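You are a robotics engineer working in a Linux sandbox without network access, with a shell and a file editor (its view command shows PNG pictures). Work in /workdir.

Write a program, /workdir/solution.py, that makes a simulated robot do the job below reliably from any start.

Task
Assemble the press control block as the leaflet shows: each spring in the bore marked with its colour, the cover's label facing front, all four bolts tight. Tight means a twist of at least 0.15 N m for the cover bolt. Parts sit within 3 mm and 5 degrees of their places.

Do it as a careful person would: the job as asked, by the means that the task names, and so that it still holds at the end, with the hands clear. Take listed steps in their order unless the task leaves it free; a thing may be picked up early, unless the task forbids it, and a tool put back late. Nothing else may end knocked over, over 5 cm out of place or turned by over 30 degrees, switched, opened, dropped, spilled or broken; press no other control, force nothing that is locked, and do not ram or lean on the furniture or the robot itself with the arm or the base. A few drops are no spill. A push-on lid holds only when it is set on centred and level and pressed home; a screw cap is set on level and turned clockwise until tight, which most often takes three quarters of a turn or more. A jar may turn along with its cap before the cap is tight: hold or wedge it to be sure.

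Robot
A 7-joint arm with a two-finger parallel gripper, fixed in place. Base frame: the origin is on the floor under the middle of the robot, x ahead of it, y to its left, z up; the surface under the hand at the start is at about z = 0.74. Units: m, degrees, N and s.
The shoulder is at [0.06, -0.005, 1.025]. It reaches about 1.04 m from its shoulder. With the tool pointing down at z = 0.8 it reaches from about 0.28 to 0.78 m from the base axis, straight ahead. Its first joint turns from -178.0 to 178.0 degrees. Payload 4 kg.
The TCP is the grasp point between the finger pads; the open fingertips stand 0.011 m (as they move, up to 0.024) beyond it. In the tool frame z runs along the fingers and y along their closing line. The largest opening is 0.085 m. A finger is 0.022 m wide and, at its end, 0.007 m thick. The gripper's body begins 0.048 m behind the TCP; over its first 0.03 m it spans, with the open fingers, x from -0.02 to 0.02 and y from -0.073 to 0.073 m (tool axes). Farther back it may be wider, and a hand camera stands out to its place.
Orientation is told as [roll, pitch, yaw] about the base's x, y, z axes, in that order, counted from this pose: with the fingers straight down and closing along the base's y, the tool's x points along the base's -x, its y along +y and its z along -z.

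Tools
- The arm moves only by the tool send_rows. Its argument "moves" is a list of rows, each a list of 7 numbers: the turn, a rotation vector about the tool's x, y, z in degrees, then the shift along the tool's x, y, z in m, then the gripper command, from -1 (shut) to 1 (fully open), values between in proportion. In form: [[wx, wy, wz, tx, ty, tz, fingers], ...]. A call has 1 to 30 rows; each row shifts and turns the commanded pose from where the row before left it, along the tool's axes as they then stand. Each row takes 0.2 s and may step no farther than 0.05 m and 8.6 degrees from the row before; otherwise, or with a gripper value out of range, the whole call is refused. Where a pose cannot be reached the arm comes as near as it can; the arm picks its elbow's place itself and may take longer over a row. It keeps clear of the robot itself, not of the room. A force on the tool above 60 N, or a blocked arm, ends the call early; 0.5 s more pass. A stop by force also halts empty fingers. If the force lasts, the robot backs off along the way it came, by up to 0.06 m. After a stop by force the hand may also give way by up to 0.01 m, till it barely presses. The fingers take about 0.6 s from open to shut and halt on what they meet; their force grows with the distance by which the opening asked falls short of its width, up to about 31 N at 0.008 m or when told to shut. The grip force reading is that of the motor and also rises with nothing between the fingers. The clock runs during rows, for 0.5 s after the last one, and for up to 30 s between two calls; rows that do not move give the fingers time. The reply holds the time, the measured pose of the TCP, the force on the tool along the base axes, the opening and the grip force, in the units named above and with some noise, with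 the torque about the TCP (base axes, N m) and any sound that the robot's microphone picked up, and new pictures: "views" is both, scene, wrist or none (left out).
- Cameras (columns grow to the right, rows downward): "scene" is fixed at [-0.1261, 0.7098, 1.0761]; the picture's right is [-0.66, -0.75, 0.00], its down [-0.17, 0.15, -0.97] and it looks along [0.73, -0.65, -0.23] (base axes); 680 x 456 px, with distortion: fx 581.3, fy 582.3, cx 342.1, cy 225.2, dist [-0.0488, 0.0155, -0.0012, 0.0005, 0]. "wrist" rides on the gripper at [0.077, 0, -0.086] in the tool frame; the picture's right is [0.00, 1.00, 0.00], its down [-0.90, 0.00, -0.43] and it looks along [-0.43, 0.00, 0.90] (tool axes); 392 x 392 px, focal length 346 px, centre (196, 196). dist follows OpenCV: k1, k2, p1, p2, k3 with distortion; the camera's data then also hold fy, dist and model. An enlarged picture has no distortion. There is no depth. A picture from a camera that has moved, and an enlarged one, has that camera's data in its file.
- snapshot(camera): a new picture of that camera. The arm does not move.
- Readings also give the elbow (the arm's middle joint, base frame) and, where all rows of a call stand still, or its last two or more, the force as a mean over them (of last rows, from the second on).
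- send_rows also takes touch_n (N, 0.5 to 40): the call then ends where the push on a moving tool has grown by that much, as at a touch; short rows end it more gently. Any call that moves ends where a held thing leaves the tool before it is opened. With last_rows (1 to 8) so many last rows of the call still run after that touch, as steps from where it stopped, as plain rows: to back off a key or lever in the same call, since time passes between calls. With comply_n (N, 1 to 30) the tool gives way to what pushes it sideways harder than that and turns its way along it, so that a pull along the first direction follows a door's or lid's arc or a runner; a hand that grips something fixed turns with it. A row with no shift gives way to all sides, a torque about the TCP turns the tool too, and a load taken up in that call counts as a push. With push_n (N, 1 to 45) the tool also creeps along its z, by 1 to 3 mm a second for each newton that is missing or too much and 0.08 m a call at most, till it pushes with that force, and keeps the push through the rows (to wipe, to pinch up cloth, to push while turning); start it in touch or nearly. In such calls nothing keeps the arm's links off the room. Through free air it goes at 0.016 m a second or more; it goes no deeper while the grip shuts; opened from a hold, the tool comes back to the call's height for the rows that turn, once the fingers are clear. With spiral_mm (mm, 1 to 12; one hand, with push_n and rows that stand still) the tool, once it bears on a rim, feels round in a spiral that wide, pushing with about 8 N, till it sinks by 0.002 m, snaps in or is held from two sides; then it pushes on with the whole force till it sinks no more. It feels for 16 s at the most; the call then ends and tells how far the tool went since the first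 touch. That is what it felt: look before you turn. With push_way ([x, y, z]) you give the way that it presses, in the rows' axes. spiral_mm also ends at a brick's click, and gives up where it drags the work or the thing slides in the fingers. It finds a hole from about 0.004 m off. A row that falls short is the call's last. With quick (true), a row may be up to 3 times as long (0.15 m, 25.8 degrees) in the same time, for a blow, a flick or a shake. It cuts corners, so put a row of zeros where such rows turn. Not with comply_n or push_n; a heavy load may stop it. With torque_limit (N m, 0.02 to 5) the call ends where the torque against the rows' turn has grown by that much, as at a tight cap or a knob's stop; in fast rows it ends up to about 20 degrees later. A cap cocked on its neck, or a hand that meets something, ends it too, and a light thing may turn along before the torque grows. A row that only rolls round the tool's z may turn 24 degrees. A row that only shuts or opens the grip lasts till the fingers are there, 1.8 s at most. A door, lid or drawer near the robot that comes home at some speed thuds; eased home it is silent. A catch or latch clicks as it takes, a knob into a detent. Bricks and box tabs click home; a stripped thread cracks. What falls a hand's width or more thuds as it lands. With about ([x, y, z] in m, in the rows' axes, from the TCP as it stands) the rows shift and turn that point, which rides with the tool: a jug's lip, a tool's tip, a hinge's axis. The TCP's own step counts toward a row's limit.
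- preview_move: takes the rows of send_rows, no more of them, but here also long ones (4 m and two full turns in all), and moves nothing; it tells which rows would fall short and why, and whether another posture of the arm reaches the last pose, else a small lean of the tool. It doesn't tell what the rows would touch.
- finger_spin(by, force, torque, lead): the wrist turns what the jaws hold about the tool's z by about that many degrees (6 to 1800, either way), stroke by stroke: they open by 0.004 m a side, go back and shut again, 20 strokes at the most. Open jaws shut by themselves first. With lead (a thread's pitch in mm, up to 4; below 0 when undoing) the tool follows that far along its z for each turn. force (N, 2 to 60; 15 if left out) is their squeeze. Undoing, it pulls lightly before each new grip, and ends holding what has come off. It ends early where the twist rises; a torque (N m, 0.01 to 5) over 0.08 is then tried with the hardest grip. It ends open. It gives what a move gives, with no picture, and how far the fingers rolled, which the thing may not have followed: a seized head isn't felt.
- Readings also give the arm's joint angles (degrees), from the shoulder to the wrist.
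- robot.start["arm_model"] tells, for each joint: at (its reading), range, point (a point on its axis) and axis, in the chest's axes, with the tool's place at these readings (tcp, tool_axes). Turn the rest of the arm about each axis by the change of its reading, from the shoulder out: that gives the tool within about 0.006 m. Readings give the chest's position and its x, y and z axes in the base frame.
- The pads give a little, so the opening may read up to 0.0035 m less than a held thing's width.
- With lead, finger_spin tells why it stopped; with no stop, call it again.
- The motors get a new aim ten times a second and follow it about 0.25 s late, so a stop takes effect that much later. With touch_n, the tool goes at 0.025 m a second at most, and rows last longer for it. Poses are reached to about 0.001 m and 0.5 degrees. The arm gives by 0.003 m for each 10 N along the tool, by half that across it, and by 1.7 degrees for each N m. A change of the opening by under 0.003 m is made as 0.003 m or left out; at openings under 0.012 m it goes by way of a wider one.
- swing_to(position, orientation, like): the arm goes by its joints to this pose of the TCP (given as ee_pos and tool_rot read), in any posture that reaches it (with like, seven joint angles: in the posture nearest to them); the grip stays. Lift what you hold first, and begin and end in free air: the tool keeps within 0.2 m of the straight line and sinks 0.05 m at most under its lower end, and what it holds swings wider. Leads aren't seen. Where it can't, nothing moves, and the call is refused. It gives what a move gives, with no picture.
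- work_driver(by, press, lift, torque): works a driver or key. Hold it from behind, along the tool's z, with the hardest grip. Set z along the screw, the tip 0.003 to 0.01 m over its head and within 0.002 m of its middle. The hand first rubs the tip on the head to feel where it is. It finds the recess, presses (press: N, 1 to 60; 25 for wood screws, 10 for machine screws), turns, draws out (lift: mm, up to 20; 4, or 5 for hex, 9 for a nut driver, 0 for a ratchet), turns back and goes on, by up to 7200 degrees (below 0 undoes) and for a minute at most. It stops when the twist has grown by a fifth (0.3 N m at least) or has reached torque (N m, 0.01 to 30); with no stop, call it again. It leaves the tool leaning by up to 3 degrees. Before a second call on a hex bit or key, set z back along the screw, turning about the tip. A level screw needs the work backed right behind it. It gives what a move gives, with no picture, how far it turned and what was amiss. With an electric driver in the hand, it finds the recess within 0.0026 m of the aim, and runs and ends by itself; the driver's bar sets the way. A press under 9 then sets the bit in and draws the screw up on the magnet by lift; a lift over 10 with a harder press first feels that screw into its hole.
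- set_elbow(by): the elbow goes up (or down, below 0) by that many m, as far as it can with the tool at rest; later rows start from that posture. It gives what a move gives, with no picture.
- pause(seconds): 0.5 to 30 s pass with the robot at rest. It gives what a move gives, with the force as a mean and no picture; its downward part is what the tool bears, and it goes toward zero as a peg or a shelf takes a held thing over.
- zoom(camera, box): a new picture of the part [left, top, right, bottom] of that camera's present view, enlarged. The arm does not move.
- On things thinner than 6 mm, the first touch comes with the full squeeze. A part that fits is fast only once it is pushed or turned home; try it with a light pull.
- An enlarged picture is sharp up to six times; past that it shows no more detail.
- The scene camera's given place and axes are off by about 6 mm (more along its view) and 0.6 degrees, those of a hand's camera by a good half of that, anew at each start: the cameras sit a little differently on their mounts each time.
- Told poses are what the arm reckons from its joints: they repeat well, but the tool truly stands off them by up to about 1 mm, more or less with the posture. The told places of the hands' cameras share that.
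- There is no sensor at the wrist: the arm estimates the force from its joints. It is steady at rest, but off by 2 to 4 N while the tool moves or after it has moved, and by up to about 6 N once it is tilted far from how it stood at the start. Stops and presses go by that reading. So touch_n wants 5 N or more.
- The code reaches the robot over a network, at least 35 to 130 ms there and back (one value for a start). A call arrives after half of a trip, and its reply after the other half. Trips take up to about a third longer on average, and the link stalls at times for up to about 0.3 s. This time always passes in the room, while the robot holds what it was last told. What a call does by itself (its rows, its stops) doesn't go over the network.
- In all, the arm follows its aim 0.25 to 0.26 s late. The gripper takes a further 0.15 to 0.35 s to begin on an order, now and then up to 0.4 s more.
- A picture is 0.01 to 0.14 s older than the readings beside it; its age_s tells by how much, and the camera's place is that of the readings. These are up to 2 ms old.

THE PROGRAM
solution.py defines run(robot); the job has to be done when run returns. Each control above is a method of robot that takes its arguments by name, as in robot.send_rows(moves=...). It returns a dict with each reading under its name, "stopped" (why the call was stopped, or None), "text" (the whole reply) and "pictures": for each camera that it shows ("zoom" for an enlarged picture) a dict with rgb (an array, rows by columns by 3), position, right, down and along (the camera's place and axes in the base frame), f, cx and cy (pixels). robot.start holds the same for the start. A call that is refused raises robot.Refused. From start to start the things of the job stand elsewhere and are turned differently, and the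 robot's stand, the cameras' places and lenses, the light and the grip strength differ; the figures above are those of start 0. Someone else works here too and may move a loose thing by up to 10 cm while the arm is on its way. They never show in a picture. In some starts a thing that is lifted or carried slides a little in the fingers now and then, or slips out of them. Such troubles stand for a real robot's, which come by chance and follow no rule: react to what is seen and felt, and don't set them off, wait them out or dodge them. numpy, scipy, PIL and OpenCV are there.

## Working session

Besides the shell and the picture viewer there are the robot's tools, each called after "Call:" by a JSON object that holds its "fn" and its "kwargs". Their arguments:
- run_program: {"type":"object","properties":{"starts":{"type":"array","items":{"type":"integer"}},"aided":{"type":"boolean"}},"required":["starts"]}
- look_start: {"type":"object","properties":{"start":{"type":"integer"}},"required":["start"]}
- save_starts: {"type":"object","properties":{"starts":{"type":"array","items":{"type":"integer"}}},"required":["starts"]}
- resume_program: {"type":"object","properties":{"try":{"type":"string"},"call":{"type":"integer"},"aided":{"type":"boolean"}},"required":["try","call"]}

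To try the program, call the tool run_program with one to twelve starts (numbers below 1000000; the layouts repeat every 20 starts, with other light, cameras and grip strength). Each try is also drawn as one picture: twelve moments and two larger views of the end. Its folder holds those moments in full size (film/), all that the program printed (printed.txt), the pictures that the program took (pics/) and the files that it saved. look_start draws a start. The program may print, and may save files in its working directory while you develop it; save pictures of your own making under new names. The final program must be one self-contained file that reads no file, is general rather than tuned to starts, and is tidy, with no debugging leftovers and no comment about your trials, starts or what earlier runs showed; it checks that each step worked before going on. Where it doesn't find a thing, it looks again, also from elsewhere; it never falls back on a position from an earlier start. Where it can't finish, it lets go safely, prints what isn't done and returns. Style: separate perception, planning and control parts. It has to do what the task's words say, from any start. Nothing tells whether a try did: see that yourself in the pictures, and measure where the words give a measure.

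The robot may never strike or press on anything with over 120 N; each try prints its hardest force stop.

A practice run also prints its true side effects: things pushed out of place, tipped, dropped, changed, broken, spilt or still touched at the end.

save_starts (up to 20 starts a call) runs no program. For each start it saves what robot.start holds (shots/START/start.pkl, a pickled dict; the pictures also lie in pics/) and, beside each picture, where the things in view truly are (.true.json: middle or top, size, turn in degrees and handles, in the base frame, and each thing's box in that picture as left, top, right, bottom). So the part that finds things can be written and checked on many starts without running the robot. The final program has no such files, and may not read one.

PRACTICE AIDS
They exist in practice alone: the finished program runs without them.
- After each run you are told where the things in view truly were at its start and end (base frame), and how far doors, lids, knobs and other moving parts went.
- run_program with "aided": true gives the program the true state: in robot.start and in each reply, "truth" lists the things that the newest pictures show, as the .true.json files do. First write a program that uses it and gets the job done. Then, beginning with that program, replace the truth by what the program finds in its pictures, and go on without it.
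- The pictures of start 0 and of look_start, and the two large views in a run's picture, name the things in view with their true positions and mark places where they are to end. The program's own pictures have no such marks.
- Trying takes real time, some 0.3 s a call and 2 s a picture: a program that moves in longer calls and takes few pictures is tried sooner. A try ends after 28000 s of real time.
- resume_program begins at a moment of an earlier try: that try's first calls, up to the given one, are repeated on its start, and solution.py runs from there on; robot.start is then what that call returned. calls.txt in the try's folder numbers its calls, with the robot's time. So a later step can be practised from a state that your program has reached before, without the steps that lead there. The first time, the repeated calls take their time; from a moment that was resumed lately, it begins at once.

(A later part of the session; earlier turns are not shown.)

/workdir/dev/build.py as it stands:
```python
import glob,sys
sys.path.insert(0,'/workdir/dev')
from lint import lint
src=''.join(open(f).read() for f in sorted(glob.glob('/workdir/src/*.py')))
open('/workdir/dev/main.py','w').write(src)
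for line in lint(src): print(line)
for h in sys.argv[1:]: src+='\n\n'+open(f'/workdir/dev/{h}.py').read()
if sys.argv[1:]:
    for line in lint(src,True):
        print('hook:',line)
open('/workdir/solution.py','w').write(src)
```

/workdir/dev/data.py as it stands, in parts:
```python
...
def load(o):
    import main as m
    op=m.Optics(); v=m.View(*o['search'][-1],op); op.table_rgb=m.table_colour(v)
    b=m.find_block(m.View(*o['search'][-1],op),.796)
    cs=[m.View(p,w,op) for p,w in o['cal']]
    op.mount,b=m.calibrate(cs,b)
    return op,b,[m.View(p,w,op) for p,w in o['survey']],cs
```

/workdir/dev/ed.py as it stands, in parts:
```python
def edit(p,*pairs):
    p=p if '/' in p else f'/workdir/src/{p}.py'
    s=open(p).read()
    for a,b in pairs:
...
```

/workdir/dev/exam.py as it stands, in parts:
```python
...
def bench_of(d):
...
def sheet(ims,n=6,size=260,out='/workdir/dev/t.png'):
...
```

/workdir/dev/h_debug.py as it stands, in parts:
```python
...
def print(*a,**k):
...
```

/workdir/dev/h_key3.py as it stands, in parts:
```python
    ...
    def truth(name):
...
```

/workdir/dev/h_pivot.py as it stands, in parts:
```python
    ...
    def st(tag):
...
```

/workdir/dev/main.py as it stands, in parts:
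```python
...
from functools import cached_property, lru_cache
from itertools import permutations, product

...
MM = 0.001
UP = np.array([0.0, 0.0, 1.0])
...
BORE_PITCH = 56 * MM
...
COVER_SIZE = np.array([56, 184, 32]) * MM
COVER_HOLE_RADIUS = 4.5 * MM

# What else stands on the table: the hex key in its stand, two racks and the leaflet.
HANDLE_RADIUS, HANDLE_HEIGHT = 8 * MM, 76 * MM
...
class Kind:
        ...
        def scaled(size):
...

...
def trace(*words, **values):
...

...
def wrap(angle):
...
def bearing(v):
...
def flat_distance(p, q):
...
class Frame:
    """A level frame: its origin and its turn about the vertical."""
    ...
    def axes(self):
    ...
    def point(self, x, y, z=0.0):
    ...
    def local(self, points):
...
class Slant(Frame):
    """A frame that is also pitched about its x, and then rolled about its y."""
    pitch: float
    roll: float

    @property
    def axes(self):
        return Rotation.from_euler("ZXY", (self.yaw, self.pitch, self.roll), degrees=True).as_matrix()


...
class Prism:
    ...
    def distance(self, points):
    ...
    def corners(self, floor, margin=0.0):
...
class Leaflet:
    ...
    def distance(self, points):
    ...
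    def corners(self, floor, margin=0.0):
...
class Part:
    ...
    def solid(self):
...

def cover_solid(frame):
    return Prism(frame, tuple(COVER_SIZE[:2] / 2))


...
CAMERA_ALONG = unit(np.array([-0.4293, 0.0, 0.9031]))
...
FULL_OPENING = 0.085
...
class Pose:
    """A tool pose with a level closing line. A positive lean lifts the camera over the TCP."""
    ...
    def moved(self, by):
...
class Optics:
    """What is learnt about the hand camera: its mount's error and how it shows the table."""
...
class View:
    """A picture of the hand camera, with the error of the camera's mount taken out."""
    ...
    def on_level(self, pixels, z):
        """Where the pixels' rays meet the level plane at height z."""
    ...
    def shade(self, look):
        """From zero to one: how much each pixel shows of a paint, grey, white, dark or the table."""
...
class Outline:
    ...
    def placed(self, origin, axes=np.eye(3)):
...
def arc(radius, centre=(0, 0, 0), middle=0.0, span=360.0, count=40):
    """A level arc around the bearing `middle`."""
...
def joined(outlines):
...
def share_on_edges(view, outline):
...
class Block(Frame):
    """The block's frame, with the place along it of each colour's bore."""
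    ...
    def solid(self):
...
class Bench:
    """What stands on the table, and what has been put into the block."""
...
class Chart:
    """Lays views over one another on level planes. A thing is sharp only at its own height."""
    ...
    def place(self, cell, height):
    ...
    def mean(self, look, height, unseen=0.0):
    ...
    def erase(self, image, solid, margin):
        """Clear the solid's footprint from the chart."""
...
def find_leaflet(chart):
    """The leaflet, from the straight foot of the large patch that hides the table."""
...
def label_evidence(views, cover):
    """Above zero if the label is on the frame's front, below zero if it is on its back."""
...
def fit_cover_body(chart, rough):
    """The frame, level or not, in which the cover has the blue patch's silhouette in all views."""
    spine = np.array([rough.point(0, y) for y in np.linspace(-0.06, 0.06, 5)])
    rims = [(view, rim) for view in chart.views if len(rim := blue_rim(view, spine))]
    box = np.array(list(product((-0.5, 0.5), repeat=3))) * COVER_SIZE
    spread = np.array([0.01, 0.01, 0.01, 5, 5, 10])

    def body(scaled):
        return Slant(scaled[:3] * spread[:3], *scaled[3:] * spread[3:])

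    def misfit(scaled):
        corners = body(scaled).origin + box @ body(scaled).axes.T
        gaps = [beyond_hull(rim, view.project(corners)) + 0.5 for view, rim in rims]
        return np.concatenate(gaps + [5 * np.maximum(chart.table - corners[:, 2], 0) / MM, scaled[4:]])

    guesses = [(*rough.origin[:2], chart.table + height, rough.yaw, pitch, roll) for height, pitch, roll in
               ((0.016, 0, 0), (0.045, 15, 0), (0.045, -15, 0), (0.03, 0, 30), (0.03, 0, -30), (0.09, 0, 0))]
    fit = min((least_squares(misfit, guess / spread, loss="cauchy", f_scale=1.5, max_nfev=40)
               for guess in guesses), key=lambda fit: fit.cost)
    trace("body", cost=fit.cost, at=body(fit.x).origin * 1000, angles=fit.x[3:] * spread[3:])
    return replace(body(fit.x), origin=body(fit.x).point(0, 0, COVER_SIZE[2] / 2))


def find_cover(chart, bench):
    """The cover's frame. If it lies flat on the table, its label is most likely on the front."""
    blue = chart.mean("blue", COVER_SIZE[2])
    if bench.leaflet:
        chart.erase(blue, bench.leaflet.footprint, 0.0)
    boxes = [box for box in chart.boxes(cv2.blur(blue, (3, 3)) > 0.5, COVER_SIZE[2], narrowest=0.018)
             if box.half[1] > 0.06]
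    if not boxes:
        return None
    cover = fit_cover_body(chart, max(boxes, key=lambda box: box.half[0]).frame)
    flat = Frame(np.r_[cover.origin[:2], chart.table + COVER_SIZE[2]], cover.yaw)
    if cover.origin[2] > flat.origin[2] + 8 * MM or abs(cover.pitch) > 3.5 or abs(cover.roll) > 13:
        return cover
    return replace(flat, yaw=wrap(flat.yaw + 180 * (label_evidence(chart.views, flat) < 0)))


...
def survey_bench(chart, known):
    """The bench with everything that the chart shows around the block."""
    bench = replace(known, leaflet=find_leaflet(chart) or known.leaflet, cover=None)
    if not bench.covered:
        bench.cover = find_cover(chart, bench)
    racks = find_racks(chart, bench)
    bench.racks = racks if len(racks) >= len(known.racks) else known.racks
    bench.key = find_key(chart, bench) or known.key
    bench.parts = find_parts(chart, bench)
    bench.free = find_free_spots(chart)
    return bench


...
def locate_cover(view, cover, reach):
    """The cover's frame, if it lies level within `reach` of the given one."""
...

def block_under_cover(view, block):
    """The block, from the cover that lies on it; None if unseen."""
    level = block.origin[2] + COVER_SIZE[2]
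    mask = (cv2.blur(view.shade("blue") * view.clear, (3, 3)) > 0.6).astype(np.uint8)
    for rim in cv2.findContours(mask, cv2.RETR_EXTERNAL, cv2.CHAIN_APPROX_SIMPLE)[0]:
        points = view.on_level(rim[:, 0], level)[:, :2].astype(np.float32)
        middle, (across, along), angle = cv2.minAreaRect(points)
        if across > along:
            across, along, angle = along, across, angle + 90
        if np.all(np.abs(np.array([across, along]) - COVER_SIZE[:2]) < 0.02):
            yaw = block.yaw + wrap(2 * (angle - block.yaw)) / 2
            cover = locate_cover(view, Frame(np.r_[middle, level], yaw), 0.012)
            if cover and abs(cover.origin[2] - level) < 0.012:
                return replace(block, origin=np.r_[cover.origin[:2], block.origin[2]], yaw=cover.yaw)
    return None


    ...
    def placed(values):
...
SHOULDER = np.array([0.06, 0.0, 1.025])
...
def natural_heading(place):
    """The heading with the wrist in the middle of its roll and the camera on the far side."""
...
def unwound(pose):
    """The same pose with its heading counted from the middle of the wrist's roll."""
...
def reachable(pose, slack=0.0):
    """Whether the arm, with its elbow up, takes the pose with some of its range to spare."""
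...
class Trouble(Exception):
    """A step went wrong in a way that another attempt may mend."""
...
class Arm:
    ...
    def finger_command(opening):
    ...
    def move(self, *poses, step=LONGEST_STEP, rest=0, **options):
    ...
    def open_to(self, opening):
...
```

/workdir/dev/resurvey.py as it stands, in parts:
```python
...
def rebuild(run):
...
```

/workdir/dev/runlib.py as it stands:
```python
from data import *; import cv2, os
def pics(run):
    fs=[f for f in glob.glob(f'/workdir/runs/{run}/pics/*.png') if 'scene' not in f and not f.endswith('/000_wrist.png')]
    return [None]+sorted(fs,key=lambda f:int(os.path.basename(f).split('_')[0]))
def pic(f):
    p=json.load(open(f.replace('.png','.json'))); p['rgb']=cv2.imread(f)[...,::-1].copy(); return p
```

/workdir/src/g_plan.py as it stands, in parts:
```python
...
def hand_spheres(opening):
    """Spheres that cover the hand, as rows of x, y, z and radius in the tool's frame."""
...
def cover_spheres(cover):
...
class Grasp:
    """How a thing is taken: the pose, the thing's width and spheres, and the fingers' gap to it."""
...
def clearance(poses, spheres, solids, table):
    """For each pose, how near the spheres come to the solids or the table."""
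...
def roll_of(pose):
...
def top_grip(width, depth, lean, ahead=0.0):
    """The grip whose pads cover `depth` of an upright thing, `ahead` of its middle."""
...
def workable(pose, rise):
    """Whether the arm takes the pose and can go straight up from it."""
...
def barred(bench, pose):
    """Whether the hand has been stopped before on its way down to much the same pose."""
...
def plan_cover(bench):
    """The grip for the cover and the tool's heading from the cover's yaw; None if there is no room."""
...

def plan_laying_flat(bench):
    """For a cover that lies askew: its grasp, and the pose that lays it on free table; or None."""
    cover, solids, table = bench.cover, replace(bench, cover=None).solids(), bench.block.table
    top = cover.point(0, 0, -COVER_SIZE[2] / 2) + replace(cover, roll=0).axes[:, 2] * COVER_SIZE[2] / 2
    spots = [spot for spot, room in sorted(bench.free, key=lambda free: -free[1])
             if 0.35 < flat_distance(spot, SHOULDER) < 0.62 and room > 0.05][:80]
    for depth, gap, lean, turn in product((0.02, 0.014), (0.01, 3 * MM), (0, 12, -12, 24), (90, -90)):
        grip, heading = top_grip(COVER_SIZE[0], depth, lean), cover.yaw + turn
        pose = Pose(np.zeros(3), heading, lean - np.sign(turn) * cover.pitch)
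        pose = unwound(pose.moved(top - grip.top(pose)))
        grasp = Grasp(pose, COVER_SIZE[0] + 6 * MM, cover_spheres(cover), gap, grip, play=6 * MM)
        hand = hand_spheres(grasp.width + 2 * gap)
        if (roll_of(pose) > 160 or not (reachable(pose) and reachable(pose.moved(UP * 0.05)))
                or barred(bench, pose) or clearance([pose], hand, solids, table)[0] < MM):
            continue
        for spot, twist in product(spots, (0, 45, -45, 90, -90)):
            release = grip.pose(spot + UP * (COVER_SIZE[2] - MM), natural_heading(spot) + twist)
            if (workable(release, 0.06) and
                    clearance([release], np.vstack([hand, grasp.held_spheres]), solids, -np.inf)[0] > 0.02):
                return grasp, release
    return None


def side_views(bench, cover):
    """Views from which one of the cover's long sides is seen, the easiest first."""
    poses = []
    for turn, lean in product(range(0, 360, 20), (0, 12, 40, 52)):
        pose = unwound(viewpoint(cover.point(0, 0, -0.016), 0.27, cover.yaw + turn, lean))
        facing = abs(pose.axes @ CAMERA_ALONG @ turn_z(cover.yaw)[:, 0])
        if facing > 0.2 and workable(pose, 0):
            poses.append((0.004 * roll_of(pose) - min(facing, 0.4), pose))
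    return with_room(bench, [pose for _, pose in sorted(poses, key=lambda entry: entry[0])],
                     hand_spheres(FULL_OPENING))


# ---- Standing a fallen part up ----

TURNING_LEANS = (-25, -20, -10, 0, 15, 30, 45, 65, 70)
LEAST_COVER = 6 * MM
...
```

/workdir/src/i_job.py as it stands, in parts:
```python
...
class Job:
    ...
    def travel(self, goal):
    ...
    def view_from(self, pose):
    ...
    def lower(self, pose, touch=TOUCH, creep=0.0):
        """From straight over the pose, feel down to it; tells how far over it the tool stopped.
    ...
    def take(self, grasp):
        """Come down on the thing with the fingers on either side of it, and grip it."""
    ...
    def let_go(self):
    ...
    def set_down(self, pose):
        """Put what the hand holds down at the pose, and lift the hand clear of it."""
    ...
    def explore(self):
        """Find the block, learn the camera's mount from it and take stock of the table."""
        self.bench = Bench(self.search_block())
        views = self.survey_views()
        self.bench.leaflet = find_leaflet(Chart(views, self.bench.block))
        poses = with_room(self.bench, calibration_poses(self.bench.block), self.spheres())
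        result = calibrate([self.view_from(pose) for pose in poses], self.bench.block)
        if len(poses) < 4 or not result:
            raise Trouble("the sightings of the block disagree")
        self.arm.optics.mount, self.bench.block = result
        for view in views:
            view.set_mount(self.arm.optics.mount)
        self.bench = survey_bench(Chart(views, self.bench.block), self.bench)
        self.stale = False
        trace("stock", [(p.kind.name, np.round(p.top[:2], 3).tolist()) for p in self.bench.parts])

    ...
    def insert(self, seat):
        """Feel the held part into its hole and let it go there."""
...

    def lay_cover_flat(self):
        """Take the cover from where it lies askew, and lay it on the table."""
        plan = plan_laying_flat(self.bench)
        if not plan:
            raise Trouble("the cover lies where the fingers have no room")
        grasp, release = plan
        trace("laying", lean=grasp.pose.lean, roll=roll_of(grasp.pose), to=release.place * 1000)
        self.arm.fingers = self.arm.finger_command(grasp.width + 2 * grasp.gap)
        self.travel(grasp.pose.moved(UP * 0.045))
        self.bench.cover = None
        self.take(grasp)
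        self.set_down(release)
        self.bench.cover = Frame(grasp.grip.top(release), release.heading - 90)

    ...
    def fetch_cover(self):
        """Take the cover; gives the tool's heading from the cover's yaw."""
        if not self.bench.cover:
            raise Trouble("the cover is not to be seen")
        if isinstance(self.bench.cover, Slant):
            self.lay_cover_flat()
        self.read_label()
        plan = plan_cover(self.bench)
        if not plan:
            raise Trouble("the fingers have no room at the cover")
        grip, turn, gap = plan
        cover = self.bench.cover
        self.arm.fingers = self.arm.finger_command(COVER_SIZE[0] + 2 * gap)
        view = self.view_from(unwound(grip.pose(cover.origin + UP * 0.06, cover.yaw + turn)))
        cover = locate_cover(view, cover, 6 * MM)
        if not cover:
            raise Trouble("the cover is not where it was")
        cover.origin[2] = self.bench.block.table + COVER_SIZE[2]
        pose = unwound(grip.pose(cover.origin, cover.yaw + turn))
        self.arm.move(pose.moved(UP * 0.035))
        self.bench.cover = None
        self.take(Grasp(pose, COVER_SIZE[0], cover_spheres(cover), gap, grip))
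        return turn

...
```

View /workdir/dev/t.png

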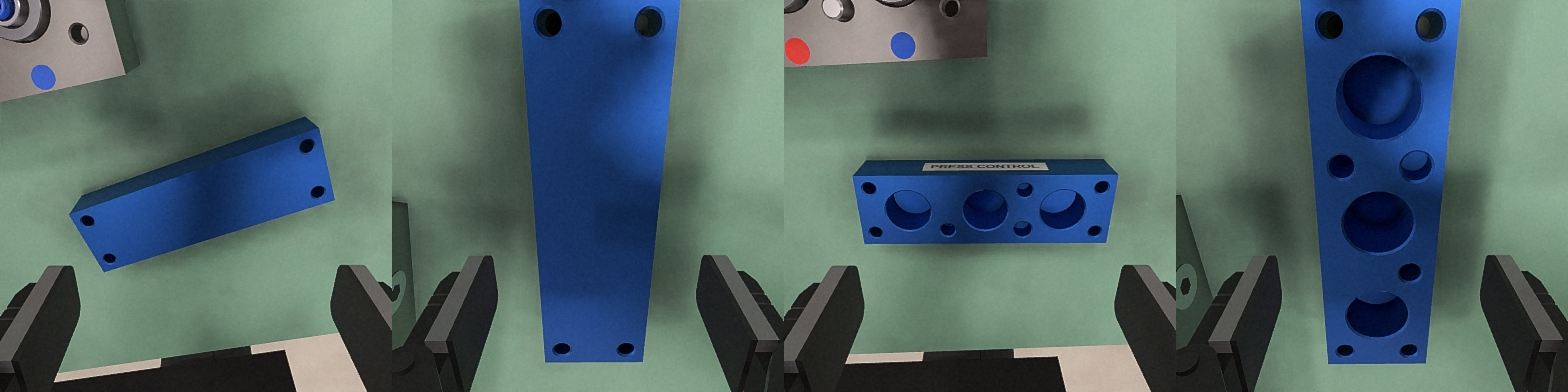

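```bash
cd /workdir/dev; python3 build.py >/dev/null; cat > check_pockets.py <<'E'
from resurvey import *
for run in sorted(glob.glob('/workdir/runs/039*')+glob.glob('/workdir/runs/040*')):
    run=run.split('/')[-1]
    try:
        tr=open(f'/workdir/runs/{run}/trace.txt').read(); st=pickle.load(open(f'/workdir/runs/{run}/states.pkl','rb'))[1]
    except Exception: continue
    o=M.Optics(*st['optics']); P=pics(run)
    for n in re.findall(r'p(\d+) label',tr)[:3]:
        v=M.View(pic(P[int(n)]),.085,o)
        # rough frame from the blue patch
        mask=(cv2.blur(v.shade('blue')*v.clear,(3,3))>.3).astype(np.uint8)
        rim=max(cv2.findContours(mask,cv2.RETR_EXTERNAL,cv2.CHAIN_APPROX_SIMPLE)[0],key=cv2.contourArea)
        mid,(a,b),ang=cv2.minAreaRect(v.on_level(rim[:,0],.772)[:,:2].astype(np.float32))
        if a>b: ang+=90
        c=M.locate_cover(v,M.Frame(np.r_[mid,.772],ang),.014)
        if not c: print(run,n,'none'); continue
        out=[]
        for r in (15,15.5,16,16.5,17):
            ol=M.joined(M.arc(r/1000,(0,y,0)) for y in (-.056,0,.056)).placed(c.origin,c.axes)
            out.append(round(M.share_on_edges(v,ol),2))
        print(run,n,*out)
E
python3 check_pockets.py
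```

```text
039_start80 58 0.01 0.01 0.01 0.02 0.02
039_start81 95 0.0 0.0 0.0 0.0 0.0
039_start83 58 0.01 0.02 0.02 0.02 0.02
039_start83 73 0.58 0.76 0.82 0.9 0.63
039_start83 89 0.55 0.69 0.82 0.91 0.57
039_start84 58 0.02 0.02 0.02 0.01 0.0
039_start84 73 0.03 0.02 0.02 0.0 0.01
039_start86 59 0.0 0.0 0.0 0.0 0.0
039_start86 74 0.16 0.43 0.86 0.98 0.92
039_start86 90 0.46 0.64 0.97 0.96 0.57
039_start88 95 0.0 0.0 0.0 0.0 0.0
039_start88 110 0.5 0.7 0.86 0.84 0.62
039_start88 126 0.5 0.69 0.83 0.88 0.64
039_start91 59 0.0 0.0 0.0 0.0 0.0
039_start91 74 0.0 0.0 0.0 0.0 0.0
039_start93 58 0.01 0.01 0.01 0.01 0.01
039_start93 73 0.04 0.07 0.05 0.04 0.02
039_start93 88 0.48 0.67 0.87 0.82 0.72
039_start99 81 0.01 0.0 0.01 0.01 0.02
039_start99 96 0.48 0.69 0.86 0.92 0.66
039_start99 112 0.47 0.65 0.85 0.88 0.64
040_start100 81 0.0 0.0 0.0 0.0 0.0
040_start101 60 0.0 0.0 0.0 0.0 0.0
040_start102 58 0.0 0.0 0.0 0.0 0.0
040_start103 61 0.0 0.0 0.0 0.0 0.0
040_start104 58 0.0 0.0 0.0 0.01 0.01
040_start105 58 0.02 0.02 0.03 0.03 0.03
040_start106 58 0.0 0.0 0.0 0.0 0.0
040_start107 58 0.01 0.0 0.0 0.01 0.02
040_start108 58 0.06 0.05 0.02 0.04 0.03
040_start109 81 0.0 0.01 0.01 0.01 0.01
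040_start110 58 0.01 0.0 0.01 0.02 0.02
```

```bash
cd /workdir; for s in 93 81 80; do echo == $s; sed -n '/STEP cover/,$p' runs/039_start$s/trace.txt | grep -v "cover on\|marks\|locate\|elbow" | cut -c1-170 | head -22; done; sed -n '/^def run/,$p' dev/build.py; cat dev/ed.py
```

```text
== 93
416 p57 STEP cover
419 p58 cover share=1.0 moved=[0.76, 0.29, -0.07] yaw=0.13 
419 p58 label evidence=0.32 
422 p59 cover share=0.96 moved=[0.58, -0.18, 0.07] yaw=-0.01 
435 p59 PRINT cover: the fingers did not close on it
442 p60 block moved=[0.21, 0.59, 0.0] yaw=-0.07 
468 p72 body cost=32.46 at=[393.57, -227.93, 758.89] angles=[113.23, -0.96, -3.9] 
468 p72 stock 4 [] 
477 p73 cover share=1.0 moved=[0.1, 1.15, -0.41] yaw=0.51 
477 p73 label evidence=0.32 
480 p74 cover share=0.97 moved=[0.78, -0.09, 0.13] yaw=0.02 
488 p74 took width=56.0 short=0.0 
492 p74 INJECT [ 0.612 -0.046  0.875] beside -10
492 p74 PRINT cover: let go on purpose
500 p75 block moved=[0.1, -0.18, 0.0] yaw=0.0 
525 p87 body cost=79.08 at=[678.83, -77.83, 758.32] angles=[7.62, -0.01, -6.16] 
525 p87 stock 4 [] 
533 p88 cover share=0.98 moved=[2.18, -0.27, -0.03] yaw=-0.06 
533 p88 label evidence=0.31 
533 p88 PRINT cover: the fingers have no room at the cover
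539 p89 block moved=[-0.24, 0.11, 0.0] yaw=0.03 
565 p101 body cost=75.46 at=[679.0, -77.92, 758.21] angles=[7.64, -0.0, -5.99] 
== 81
573 p94 STEP cover
579 p95 cover share=1.0 moved=[-1.51, -0.37, -0.58] yaw=0.02 
579 p95 label evidence=0.33 
582 p96 cover share=0.96 moved=[-0.33, -0.04, -0.3] yaw=-0.09 
589 p96 took width=56.4 short=0.0 
593 p96 INJECT [0.611 0.047 0.875] beside -11
593 p96 PRINT cover: let go on purpose
600 p97 block moved=[0.75, 0.87, 0.0] yaw=-0.1 
625 p109 stock 4 [('dowel', [0.872, -0.241]), ('dowel', [0.857, -0.24])] 
625 p109 PRINT cover: the cover is not to be seen
638 p110 block moved=[-0.59, -0.63, 0.0] yaw=-0.02 
663 p122 stock 4 [('dowel', [0.872, -0.242]), ('dowel', [0.858, -0.24])] 
663 p122 PRINT cover: the cover is not to be seen
674 p123 block moved=[0.69, 0.43, 0.0] yaw=0.02 
702 p135 stock 4 [('dowel', [0.871, -0.241]), ('dowel', [0.859, -0.24]), ('dowel', [0.847, -0.24])] 
702 p135 PRINT cover: the cover is not to be seen
711 p136 block moved=[0.04, 0.25, 0.0] yaw=0.01 
737 p148 stock 4 [('dowel', [0.871, -0.241]), ('dowel', [0.856, -0.239]), ('dowel', [0.844, -0.24])] 
737 p148 PRINT cover: the cover is not to be seen
744 p148 PRINT Not done: cover, bolt 1, bolt 2, bolt 3, bolt 4
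== 80
403 p57 STEP cover
408 p58 cover share=0.92 moved=[-0.52, 0.47, -0.17] yaw=-0.21 
408 p58 label evidence=0.3 
411 p59 cover share=0.77 moved=[-0.29, 0.93, -0.33] yaw=0.19 
419 p59 took width=56.1 short=0.0 
423 p59 INJECT [0.571 0.032 0.877] beside 18
423 p59 PRINT cover: let go on purpose
430 p60 block moved=[0.41, -0.8, 0.0] yaw=0.02 
454 p72 body cost=806.48 at=[567.19, 16.72, 762.06] angles=[95.7, -0.59, 52.75] 
454 p72 stock 4 [] 
454 p72 PRINT cover: the cover lies where the fingers have no room
466 p73 block moved=[-0.21, 0.09, 0.0] yaw=-0.06 
491 p85 body cost=808.07 at=[567.39, 16.68, 762.13] angles=[95.73, -0.97, 52.34] 
491 p85 stock 4 [] 
491 p85 PRINT cover: the cover lies where the fingers have no room
502 p86 block moved=[0.06, -0.24, 0.0] yaw=0.09 
529 p98 body cost=196.77 at=[567.8, 9.76, 772.75] angles=[95.54, 0.43, 90.88] 
529 p98 stock 4 [] 
529 p98 PRINT cover: the cover lies where the fingers have no room
538 p99 block moved=[-0.0, 0.08, 0.0] yaw=-0.04 
563 p111 body cost=806.46 at=[567.97, 16.64, 762.49] angles=[95.68, -0.81, 52.49] 
563 p111 stock 4 [] 
def edit(p,*pairs):
    p=p if '/' in p else f'/workdir/src/{p}.py'
    s=open(p).read()
    for a,b in pairs:
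        assert s.count(a)==1,(p,a,s.count(a))
        s=s.replace(a,b)
    open(p,'w').write(s)
```

```bash
cd /workdir/dev; cat > t_cov.py <<'E'
from resurvey import *
run,n=sys.argv[1],int(sys.argv[2])
P=pics(run); st=pickle.load(open(f'/workdir/runs/{run}/states.pkl','rb'))[1]
o=M.Optics(*st['optics']); b=M.Block(*st['bench']['block'])
V=[M.View(pic(f),.085,o) for f in P[n-11:n+1]]
M.trace=lambda *a,**k: print(a,k)
ch=M.Chart(V,b); B=M.Bench(b); B.leaflet=M.find_leaflet(ch); print(b,B.leaflet,st['bench']['leaflet'])
print(M.find_cover(ch,B))
sheet([v.rgb.astype(np.uint8) for v in V],6,260)
E
python3 t_cov.py 039_start81 109
```

```text
Block(origin=array([0.58063326, 0.04991698, 0.79574077]), yaw=np.float64(0.32683729245557125), bore_y={'green': 0.056, 'red': 0.0, 'blue': -0.056}) Leaflet(frame=Frame(origin=array([ 0.6931476 , -0.01241564,  0.73974077]), yaw=np.float64(2.826837292455571))) (array([0.73830974, 0.00970845, 0.73974077]), np.float64(-11.673162707544428))
None
```

View /workdir/dev/t.png

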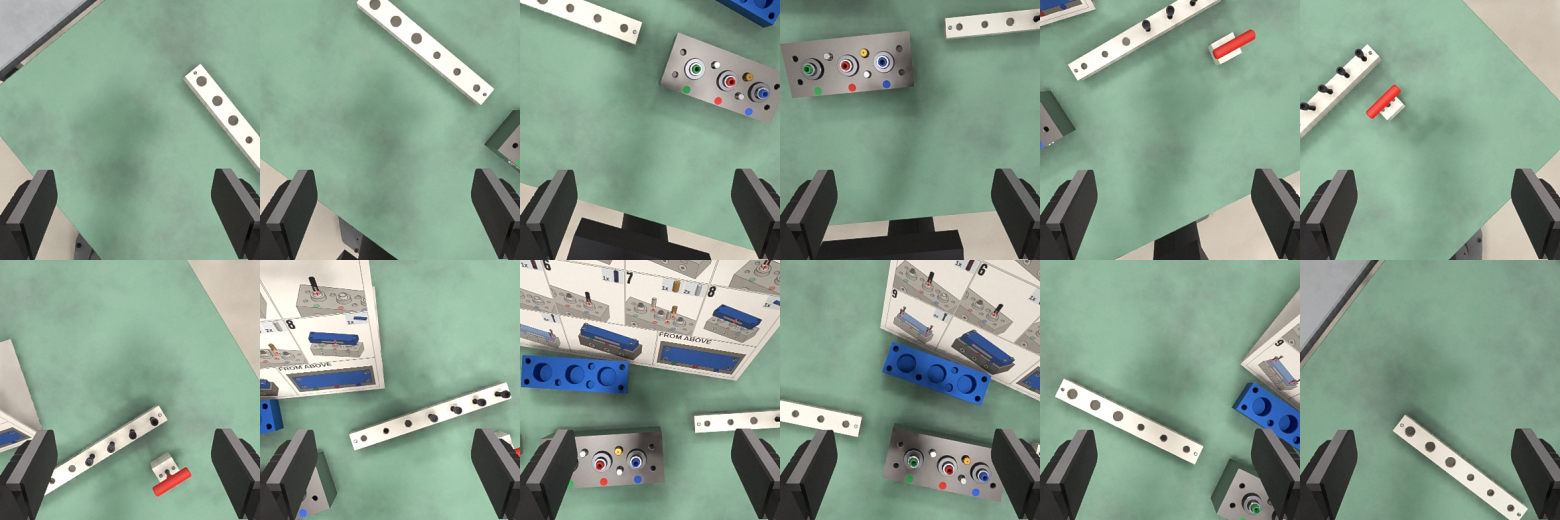

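```bash
cd /workdir/dev; cp -r ../src src_v4; cat > /tmp/e1.py <<'E'
import sys; sys.path.insert(0,'/workdir/dev')
from ed import edit
edit('a_model',
("COVER_HOLE_RADIUS = 4.5 * MM\n","COVER_HOLE_RADIUS = 4.5 * MM\nPOCKET_RADIUS = 16.3 * MM   # in its underside, over each bore\n"),
('''    pitch: float
    roll: float
''','''    pitch: float = 0.0
    roll: float = 0.0
'''),
('''def cover_solid(frame):''','''def cover_section(frame):
    """The width and the height of the cover as it lies: on a broad face, or on its side."""
    on_its_side = abs(frame.axes[2, 0]) > 0.85
    return COVER_SIZE[[2, 0] if on_its_side else [0, 2]]


def cover_solid(frame):'''))
edit('d_survey',
('''    guesses = [(*rough.origin[:2], chart.table + height, rough.yaw, pitch, roll) for height, pitch, roll in
               ((0.016, 0, 0), (0.045, 15, 0), (0.045, -15, 0), (0.03, 0, 30), (0.03, 0, -30), (0.09, 0, 0))]
''','''    guesses = [(*rough.origin[:2], chart.table + height, rough.yaw, pitch, roll) for height, pitch, roll in
               ((0.016, 0, 0), (0.045, 15, 0), (0.045, -15, 0), (0.03, 0, 30), (0.03, 0, -30),
                (0.028, 0, 90), (0.09, 0, 0))]
'''),
('''        return np.concatenate(gaps + [5 * np.maximum(chart.table - corners[:, 2], 0) / MM, scaled[4:]])
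''','''        sunk = np.maximum(chart.table - corners[:, 2], 0)
        return np.concatenate(gaps + [5 * sunk / MM, scaled[4:]])
'''),
('''    boxes = [box for box in chart.boxes(cv2.blur(blue, (3, 3)) > 0.5, COVER_SIZE[2], narrowest=0.018)
             if box.half[1] > 0.06]
''','''    blue = cv2.morphologyEx(cv2.blur(blue, (3, 3)), cv2.MORPH_CLOSE, np.ones((9, 9), np.uint8))
    boxes = [box for box in chart.boxes(blue > 0.5, COVER_SIZE[2], narrowest=0.018) if box.half[1] > 0.06]
'''),
('''    bench = replace(known, leaflet=find_leaflet(chart) or known.leaflet, cover=None)
''','''    bench = replace(known, cover=None)
'''))
edit('e_close',
('''def block_under_cover(''','''def upside_down(view, cover):
    """Whether the level cover shows the pockets of its underside."""
    rims = joined(arc(POCKET_RADIUS, (0, y, 0)) for y in (-BORE_PITCH, 0, BORE_PITCH))
    return share_on_edges(view, rims.placed(cover.origin, cover.axes)) > 0.4


def block_under_cover('''))
s=open('/workdir/src/g_plan.py').read()
a=s.index('def plan_laying_flat'); b=s.index('def side_views')
new='''def side_views(bench, cover):'''
tail='''

# ---- Laying a fallen cover right ----

PIVOT_PLACE = 72 * MM   # from the cover's middle; taken there, it swings in the fingers
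PIVOT_RADIUS = PIVOT_PLACE + COVER_SIZE[1] / 2
TOPPLING_STROKE = 62 * MM


def cover_grasps(bench, places):
    """The grasps that have room across the cover at those places along it, each with its place."""
    cover, solids = Slant(**vars(bench.cover)), replace(bench, cover=None).solids()
    width, height = cover_section(cover)
    for depth, gap, lean, turn, along in product((0.023, 0.014), (0.01, 3 * MM), (0, 12, -12, 24, -24),
                                                 (90, -90), places):
        top = cover.point(0, along, -COVER_SIZE[2] / 2) + replace(cover, roll=0).axes[:, 2] * height / 2
        grip = top_grip(width, depth, lean)
        pose = Pose(np.zeros(3), cover.yaw + turn, lean - np.sign(turn) * cover.pitch)
        pose = unwound(pose.moved(top - grip.top(pose)))
        grasp = Grasp(pose, width + 6 * MM, cover_spheres(cover), gap, grip, play=6 * MM)
        if (roll_of(pose) < 160 and reachable(pose) and reachable(pose.moved(UP * 0.05))
                and not barred(bench, pose)
                and clearance([pose], hand_spheres(grasp.width + 2 * gap), solids, bench.block.table) > MM):
            yield grasp, along * np.sign(turn)


def cover_sites(bench):
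    """Level frames on the table, with x along them, over bare table for the cover's whole length."""
    spots = np.array([spot for spot, _ in bench.free])
    for spot, room in sorted(bench.free, key=lambda free: -min(free[1], 0.12)):
        for twist in (0, 45, -45, 90, -90) if 0.38 < flat_distance(spot, SHOULDER) < 0.6 else ():
            site = Frame(spot, natural_heading(spot) + twist)
            if all(np.linalg.norm(spots - site.point(x, 0), axis=1).min() < 0.02 for x in (-0.11, 0, 0.11)):
                yield site


def plan_laying_flat(bench):
    """For a cover that lies askew: its grasp, and the pose that sets it on free table; or None."""
    solids, (width, height) = replace(bench, cover=None).solids(), cover_section(bench.cover)
    for grasp, _ in islice(cover_grasps(bench, [0]), 8):
        spheres = np.vstack([hand_spheres(FULL_OPENING), grasp.held_spheres])
        for site in islice(cover_sites(bench), 400):
            poses = [grasp.grip.pose(site.point(0, y, height - MM), site.yaw)
                     for y in (0, TOPPLING_STROKE * (height > width))]
            if (all(workable(pose, 0.06) for pose in poses)
                    and clearance(poses, spheres, solids, -np.inf).min() > 0.02):
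                return grasp, poses[0]
    return None


def hanging(grasp):
    """The grasp at the cover's end, lifted until the cover hangs from it."""
    pose = grasp.pose.moved(UP * PIVOT_RADIUS)
    pivot = grasp.grip.top(pose) - UP * 0.012
    spheres = [(*pivot - UP * depth, 0.035) for depth in np.linspace(0, PIVOT_RADIUS - 0.03, 6)]
    return replace(grasp, pose=pose, spheres=np.array(spheres))


def plan_swinging(bench, turn_over):
    """The grasp at an end of the level cover, the poses that lay it down from hanging, and its new frame.

    The hand first runs level, which leaves the cover's foot behind, and then sinks on an arc about it.
    """
    solids = replace(bench, cover=None).solids()
    for grasp, along in islice(cover_grasps(bench, (PIVOT_PLACE, -PIVOT_PLACE)), 12):
        way = np.sign(along) * (-1 if turn_over else 1)
        steps = [(-way * (PIVOT_RADIUS + 0.05), PIVOT_RADIUS - 0.02)] + [
            (way * PIVOT_RADIUS * (np.sin(angle) - 1), PIVOT_RADIUS * np.cos(angle) - 0.02)
            for angle in np.radians(np.arange(0, 83, 7.5))]
        for site in islice(cover_sites(bench), 400) if reachable(hanging(grasp).pose) else ():
            cover = Frame(site.point(0, 0, COVER_SIZE[2]), site.yaw - 90)
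            poses = [grasp.grip.pose(site.point(way * PIVOT_PLACE + x, 0, COVER_SIZE[2] + z), site.yaw)
                     for x, z in steps]
            body = np.vstack([cover_spheres(cover), cover_spheres(cover) - (*site.axes[:, 0] * way * 0.05, 0)])
            if (workable(poses[0], 0.08) and all(workable(pose, 0.04) for pose in poses[1::3])
                    and min(solid.distance(body[:, :3]).min() for solid in solids) > 0.02
                    and clearance(poses, hand_spheres(FULL_OPENING), solids, -np.inf).min() > 0.015):
                return grasp, poses, cover
    return None
'''
c=s.index('\n\n# ---- Standing a fallen part up')
s=s[:a]+s[b:c]+tail+s[c:]
open('/workdir/src/g_plan.py','w').write(s)
edit('a_model',("import permutations, product","import islice, permutations, product"))
s=open('/workdir/src/i_job.py').read()
a=s.index('    def lay_cover_flat'); b=s.index('        grip, turn, gap = plan\n')
s=s[:a]+'''    def take_fallen_cover(self, grasp):
        self.arm.fingers = self.arm.finger_command(grasp.width + 2 * grasp.gap)
        self.travel(grasp.pose.moved(UP * 0.045))
        self.bench.cover = None
        self.take(grasp)

    def lay_cover_flat(self):
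        """Take the cover from where it lies askew and set it on the table; topple it if it is on its side."""
        plan, (width, height) = plan_laying_flat(self.bench), cover_section(self.bench.cover)
        if not plan:
            raise Trouble("the cover lies where the fingers have no room")
        grasp, release = plan
        trace("laying", lean=grasp.pose.lean, roll=roll_of(grasp.pose), to=release.place * 1000, width=width)
        self.take_fallen_cover(grasp)
        self.set_down(release)
        top = grasp.grip.top(release)
        if height > width:
            aside = release.axes[:, 1]
            self.arm.open_to(FULL_OPENING)
            self.arm.move(release, release.moved(aside * TOPPLING_STROKE), step=0.01)
            self.arm.move(self.arm.pose.moved(UP * 0.04))
            top = top + aside * (width + height) / 2 + UP * (width - height)
        self.bench.cover = Frame(top, release.heading - 90)

    def swing_cover(self, turn_over):
        """Lift the cover by one end until it hangs, and lay it on free table, turned over if need be."""
        plan = plan_swinging(self.bench, turn_over)
        if not plan:
            raise Trouble("the cover lies where the fingers have no room")
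        grasp, (upright, *way_down), cover = plan
        trace("swinging", lean=grasp.pose.lean, roll=roll_of(grasp.pose), to=cover.origin * 1000, yaw=cover.yaw, over=turn_over)
        self.take_fallen_cover(grasp)
        self.held = hanging(grasp)
        self.arm.move(self.held.pose, step=0.012, rest=2)
        self.travel(upright.moved(UP * 0.03))
        short = self.lower(upright.moved(-UP * 0.01)) - 0.01
        trace("foot", short=short / MM)
        self.arm.move(*(pose.moved(UP * short) for pose in way_down), step=0.012)
        trace("laid", force=self.arm.reply["ft_force"])
        self.let_go()
        self.arm.move(self.arm.pose.moved(UP * 0.04))
        self.bench.cover = cover

    def read_label(self):
        """Turn the cover's frame so that the label is on its front; tells whether it is right side up."""
        cover, seen = self.bench.cover, []
        self.arm.fingers = self.arm.finger_command(FULL_OPENING)
        for pose in side_views(self.bench, cover):
            direction = bearing(pose.axes @ CAMERA_ALONG)
            if any(abs(wrap(direction - other)) < 50 for other in seen):
                continue
            seen.append(direction)
            view = self.view_from(pose)
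            cover = locate_cover(view, cover, 0.012)
            if not cover:
                raise Trouble("the cover is not where it was")
            evidence, upright = label_evidence([view], cover), not upside_down(view, cover)
            trace("label", evidence=evidence, upright=upright)
            if abs(evidence) > 0.15 or not upright:
                self.bench.cover = Frame(np.r_[cover.origin[:2], self.bench.block.table + COVER_SIZE[2]],
                                         wrap(cover.yaw + 180 * (evidence < 0)))
                return upright
        raise Trouble("the cover's label is not to be seen")

    def ready_cover(self):
        """See that the cover lies flat, right side up and with room for the fingers; gives its grip."""
        if not self.bench.cover:
            raise Trouble("the cover is not to be seen")
        if isinstance(self.bench.cover, Slant):
            self.lay_cover_flat()
        for _ in range(3):
            upright = self.read_label()
            if plan := upright and plan_cover(self.bench):
                return plan
            self.swing_cover(turn_over=not upright)
        raise Trouble("the cover does not come to lie right")

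    def fetch_cover(self):
        """Take the cover; gives the tool's heading from the cover's yaw."""
        grip, turn, gap = self.ready_cover()
'''+s[b+len('        grip, turn, gap = plan\n'):]
open('/workdir/src/i_job.py','w').write(s)
edit('i_job',
('''        self.bench = survey_bench(Chart(views, self.bench.block), self.bench)
        self.stale = False''','''        chart = Chart(views, self.bench.block)
        self.bench.leaflet = find_leaflet(chart) or self.bench.leaflet
        self.bench = survey_bench(chart, self.bench)
        self.stale = False'''))
E
python3 /tmp/e1.py; python3 build.py | head -20
```

```text
unused local room in cover_sites
```

```bash
cd /workdir/dev; cat > /tmp/e2.py <<'E'
import sys; sys.path.insert(0,'/workdir/dev')
from ed import edit
edit('g_plan',
("    for spot, room in sorted(bench.free, key=lambda free: -min(free[1], 0.12)):","    for spot, _ in sorted(bench.free, key=lambda free: -free[1]):"),
("(-0.11, 0, 0.11)","(-0.13, 0, 0.13)"))
edit('i_job',
('''        self.arm.move(*(pose.moved(UP * short) for pose in way_down), step=0.012)
''','''        lifts = np.linspace(short, 0, len(way_down))
        self.arm.move(*(pose.moved(UP * lift) for pose, lift in zip(way_down, lifts)), step=0.012)
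'''))
E
python3 /tmp/e2.py; python3 build.py; cat > t_cov.py <<'E'
from resurvey import *; import time
for run,n in [('039_start80',72),('039_start80',85),('039_start80',111),('039_start81',109),('039_start83',72),('039_start86',73),('039_start88',109),('039_start93',87),('039_start99',95)]:
    P=pics(run); st=pickle.load(open(f'/workdir/runs/{run}/states.pkl','rb'))[-1]
    o=M.Optics(*st['optics']); B=bench_of(st['bench']); 
    V=[M.View(pic(f),.085,o) for f in P[n-11:n+1]]
    ch=M.Chart(V,B.block); B=M.survey_bench(ch,B); c=B.cover
    print(run,type(c).__name__,c and np.round(c.origin,3),c and np.round([v for k,v in vars(c).items() if k!='origin'],1),end=' ')
    t=time.time()
    if isinstance(c,M.Slant):
        p=M.plan_laying_flat(B); print(p and (p[0].pose.lean,p[0].width,p[1]),end=' ')
    elif c:
        p=M.plan_swinging(B,True); print(p and (p[0].pose.lean,round(M.roll_of(p[0].pose)),p[0].gap,np.round(p[2].origin,3),round(p[2].yaw)),end=' ')
    print('%.1fs'%(time.time()-t))
E
python3 t_cov.py
```

```text
039_start80 Slant [0.566 0.026 0.772] [95.6  0.6 90.7] (np.float64(-0.5978337483785348), np.float64(0.038), Pose(place=array([0.42074534, 0.39876723, 0.7951114 ]), heading=227.86588614158023, lean=0)) 0.0s
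039_start80 Slant [ 0.569 -0.006  0.773] [ 95.6   0.2 -89.3] (np.float64(-0.18158427754626935), np.float64(0.038), Pose(place=array([0.42059437, 0.3747677 , 0.7951114 ]), heading=226.10417919958536, lean=0)) 0.0s
039_start80 Slant [0.566 0.026 0.773] [95.5  0.5 90.6] (np.float64(-0.47780995894889167), np.float64(0.038), Pose(place=array([0.42059437, 0.3747677 , 0.7951114 ]), heading=226.10417919958536, lean=0)) 0.0s
039_start81 Frame [0.726 0.096 0.772] [172.8] None 0.2s
039_start83 Frame [ 0.435 -0.045  0.772] [177.5] (np.float64(0.0), 105, 0.01, array([0.42 , 0.274, 0.772]), 172) 0.0s
039_start86 Slant [ 0.568 -0.092  0.781] [ 1.066e+02 -1.000e-01  3.000e+01] (np.float64(0.06508467792345875), np.float64(0.062), Pose(place=array([0.42162249, 0.29851515, 0.76589449]), heading=219.53927621077202, lean=0)) 0.0s
039_start88 NoneType None None 0.0s
039_start93 Frame [ 0.677 -0.078  0.771] [-172.4] (np.float64(0.0), 111, 0.01, array([ 0.421, -0.283,  0.771]), 97) 0.2s
039_start99 Frame [0.405 0.303 0.772] [-122.8] (np.float64(0.0), 114, 0.01, array([0.174, 0.491, 0.772]), 167) 0.0s
```

```bash
cd /workdir/dev; for s in 86 88; do grep -h "body\|stock" ../runs/039_start$s/trace.txt | cut -c1-110 | tail -n +3; done; cat > t_cov2.py <<'E'
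from resurvey import *; import time
ims=[]
for run,n in [('039_start86',73),('039_start88',109)]:
    P=pics(run); st=pickle.load(open(f'/workdir/runs/{run}/states.pkl','rb'))[-1]
    o=M.Optics(*st['optics']); B=bench_of(st['bench']); print(B.leaflet,B.block.origin)
    V=[M.View(pic(f),.085,o) for f in P[n-11:n+1]]
    ch=M.Chart(V,B.block); blue=ch.mean('blue',.032)
    b2=cv2.morphologyEx(cv2.blur(blue, (3, 3)), cv2.MORPH_CLOSE, np.ones((9, 9), np.uint8))
    e=np.ones_like(blue); ch.erase(e,B.leaflet.footprint,0)
    ims.append((np.dstack([blue,(b2>.5)*.5,e*.4])*255).astype(np.uint8)[150:700])
    M.trace=lambda *a,**k: print(a,k)
    M.find_cover(ch,B)
cv2.imwrite('t.png',np.hstack(ims))
E
python3 t_cov2.py
```

```text
463 p73 body cost=503.47 at=[570.34, -99.41, 766.92] angles=[106.63, -0.07, 29.99] 
463 p73 stock 4 [] 
592 p89 body cost=87.64 at=[427.1, 390.66, 756.57] angles=[137.05, -0.11, -2.63] 
592 p89 stock 4 [] 
709 p105 body cost=86.94 at=[426.75, 390.35, 756.74] angles=[136.91, -0.28, -2.35] 
709 p105 stock 4 [] 
823 p121 body cost=87.0 at=[426.81, 390.91, 756.68] angles=[137.24, -0.17, -2.6] 
823 p121 stock 4 [] 
110 p36 body cost=121.96 at=[560.09, -114.24, 760.34] angles=[7.39, 0.22, -1.71] 
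110 p36 stock 15 [('cage', [0.348, 0.204]), ('dowel', [0.325, 0.198])] 
207 p57 body cost=134.48 at=[560.09, -114.14, 760.54] angles=[7.49, 0.31, -1.43] 
207 p57 stock 14 [('cage', [0.519, 0.177])] 
604 p109 body cost=44.16 at=[693.38, 36.68, 760.96] angles=[172.26, -1.35, 6.75] 
604 p109 stock 4 [] 
730 p125 body cost=34.18 at=[693.43, 37.25, 761.33] angles=[171.8, -1.65, 6.5] 
730 p125 stock 4 [] 
847 p141 body cost=41.6 at=[694.42, 37.39, 761.08] angles=[171.8, -1.41, 6.75] 
847 p141 stock 4 [] 
968 p157 body cost=38.88 at=[694.56, 37.3, 760.72] angles=[171.55, -1.25, 6.53] 
968 p157 stock 4 [] 
Leaflet(frame=Frame(origin=array([0.77044721, 0.16024562, 0.73919449]), yaw=np.float64(9.909412820387875))) [0.58123019 0.0502625  0.79519449]
('body',) {'cost': np.float64(503.46982039570133), 'at': array([570.34307216, -99.41440954, 766.92039334]), 'angles': array([ 1.06634187e+02, -6.50846779e-02,  2.99931602e+01])}
Leaflet(frame=Frame(origin=array([0.66961456, 0.03843867, 0.73966521]), yaw=np.float64(-4.631626706737883))) [0.58118074 0.14982711 0.79566521]
```

View /workdir/dev/t.png

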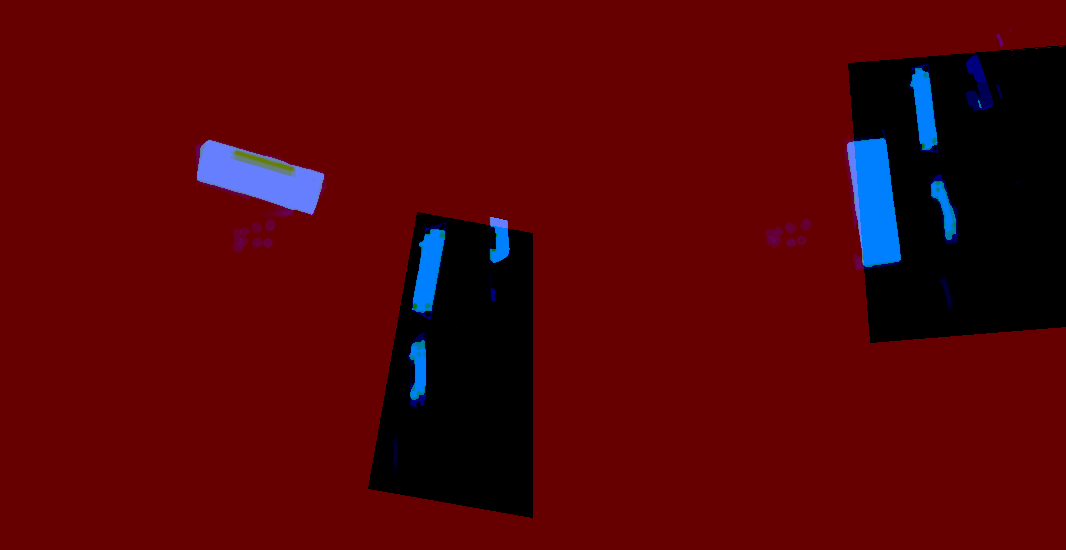

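```bash
cd /workdir/dev; cat > t_leaf.py <<'E'
from resurvey import *
for f in sorted(glob.glob('/workdir/runs/03[6-9]*/states.pkl')+glob.glob('/workdir/runs/04*/states.pkl')):
    run=f.split('/')[-2]; S=pickle.load(open(f,'rb'))
    T=[t for t in truth(int(run.split('start')[1])%20) if 'leaflet' in t['name']]
    L=[s['bench']['leaflet'] for s in S]
    out=[];last=None
    for l in L:
        if l is None: out.append(None); continue
        if last is not None and np.allclose(l[0],last): continue
        last=l[0]
        if T:
            d=M.Frame(*l).local(np.array(T[0]['centre']))*1000
            out.append((int(d[0]),int(d[1]),round(M.wrap(l[1]-90-T[0]['yaw']))))
        else: out.append((*np.round(l[0][:2]*1000).astype(int).tolist(),round(l[1])))
    print(run,'T' if T else '-',*out[:5])
E
python3 t_leaf.py 2>&1 | tail -62
```

```text
036_start46 - (767, 163, 10)
036_start47 - (761, 228, 8)
036_start48 - (669, 39, -5) (669, 39, -5)
036_start50 - (773, 135, 4)
036_start51 - (783, 190, -3) (783, 190, -3)
036_start53 - (767, -11, -12) (768, -11, -12)
036_start55 - (803, 291, -16) (803, 292, -16)
036_start56 - (827, 0, 17)
036_start57 - (781, 120, -13) (782, 120, -13)
036_start58 - (813, -120, 19)
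036_start59 - (593, 621, 50)
037_start29 - (854, -4, -16)
037_start4 - (858, 166, -7) (856, 163, -6)
037_start42 - (795, -18, -16)
037_start5 - (755, 119, 12)
038_start5 - (755, 119, 12) (755, 119, 13)
038_start60 - (764, 281, 2) (763, 281, 2)
038_start61 - (738, 9, -12) (739, 9, -12)
038_start63 - (802, -35, -6) (802, -36, -6)
038_start66 - (768, 162, 10)
038_start67 - (765, 226, 8) (765, 226, 8)
038_start70 - (774, 135, 4) (775, 135, 4) (774, 135, 4)
038_start72 - (776, 145, -11)
038_start74 - (781, 62, 1)
038_start76 - (826, 0, 17) (826, -1, 17)
038_start78 - (812, -119, 19)
038_start79 - (594, 621, 50)
039_start80 - (761, 278, 0)
039_start81 - (738, 10, -12) (738, 9, -12)
039_start83 - (803, -33, -5)
039_start84 - (857, 167, -7) (857, 167, -7)
039_start86 - (770, 160, 10)
039_start87 - (765, 226, 8)
039_start88 - (670, 38, -5) (670, 39, -5) (670, 38, -5)
039_start91 - (782, 192, -3) (782, 192, -2)
039_start93 - (766, -9, -12)
039_start99 - (592, 621, 50) (592, 621, 50)
040_start100 - (761, 281, 0) (764, 280, 2)
040_start101 - (737, 9, -12)
040_start102 - (795, -18, -16)
040_start103 - (802, -33, -5)
040_start104 - (855, 165, -6)
040_start105 - (755, 120, 13)
040_start106 - (769, 160, 10)
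040_start107 - (765, 220, 8) (765, 225, 8)
040_start108 - (669, 33, -4)
040_start109 - (855, -5, -16) (855, -5, -16)
040_start110 - (775, 135, 4)
040_start111 - (784, 192, -2) (783, 194, -4)
041_start21 - (738, 8, -12)
041_start22 - (796, -18, -15) (794, -22, -15)
041_start23 - (801, -35, -6) (801, -35, -6) (801, -35, -6) (801, -36, -6) (800, -35, -6)
041_start24 - (855, 164, -6) (856, 167, -7)
041_start25 - (755, 117, 12) (755, 117, 12) (756, 118, 12) (755, 118, 12) (755, 118, 12)
041_start26 - (769, 162, 10) (769, 162, 10) (770, 162, 10)
041_start27 - (765, 225, 8)
041_start28 - (669, 34, -4)
041_start30 - (773, 134, 4) (773, 134, 4) (773, 134, 4) (773, 134, 4) (773, 134, 4)
041_start33 - (767, -11, -12) (768, -11, -12)
041_start35 - (802, 293, -16) (803, 293, -16) (803, 293, -16) (803, 292, -16)
041_start39 - (592, 621, 51)
```

```bash
cd /workdir/dev; cat > t_cov3.py <<'E'
from resurvey import *
V,b,st=rebuild('040_start108'); ch=M.Chart(V,b); L=M.find_leaflet(ch); print(L)
e=np.ones_like(ch.bare); ch.erase(e,L.footprint,0)
im=(np.dstack([ch.bare,ch.bare,e*.6])*255).astype(np.uint8)
cv2.imwrite('t.png',np.hstack([cv2.resize(im,(490,784)),np.vstack([np.hstack([V[i].rgb,V[i+1].rgb]) for i in (6,8)])[...,::-1].astype(np.uint8)]))
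E
python3 t_cov3.py
```

```text
Leaflet(frame=Frame(origin=array([0.66882737, 0.03321934, 0.74005452]), yaw=np.float64(-4.307733860680834)))
```

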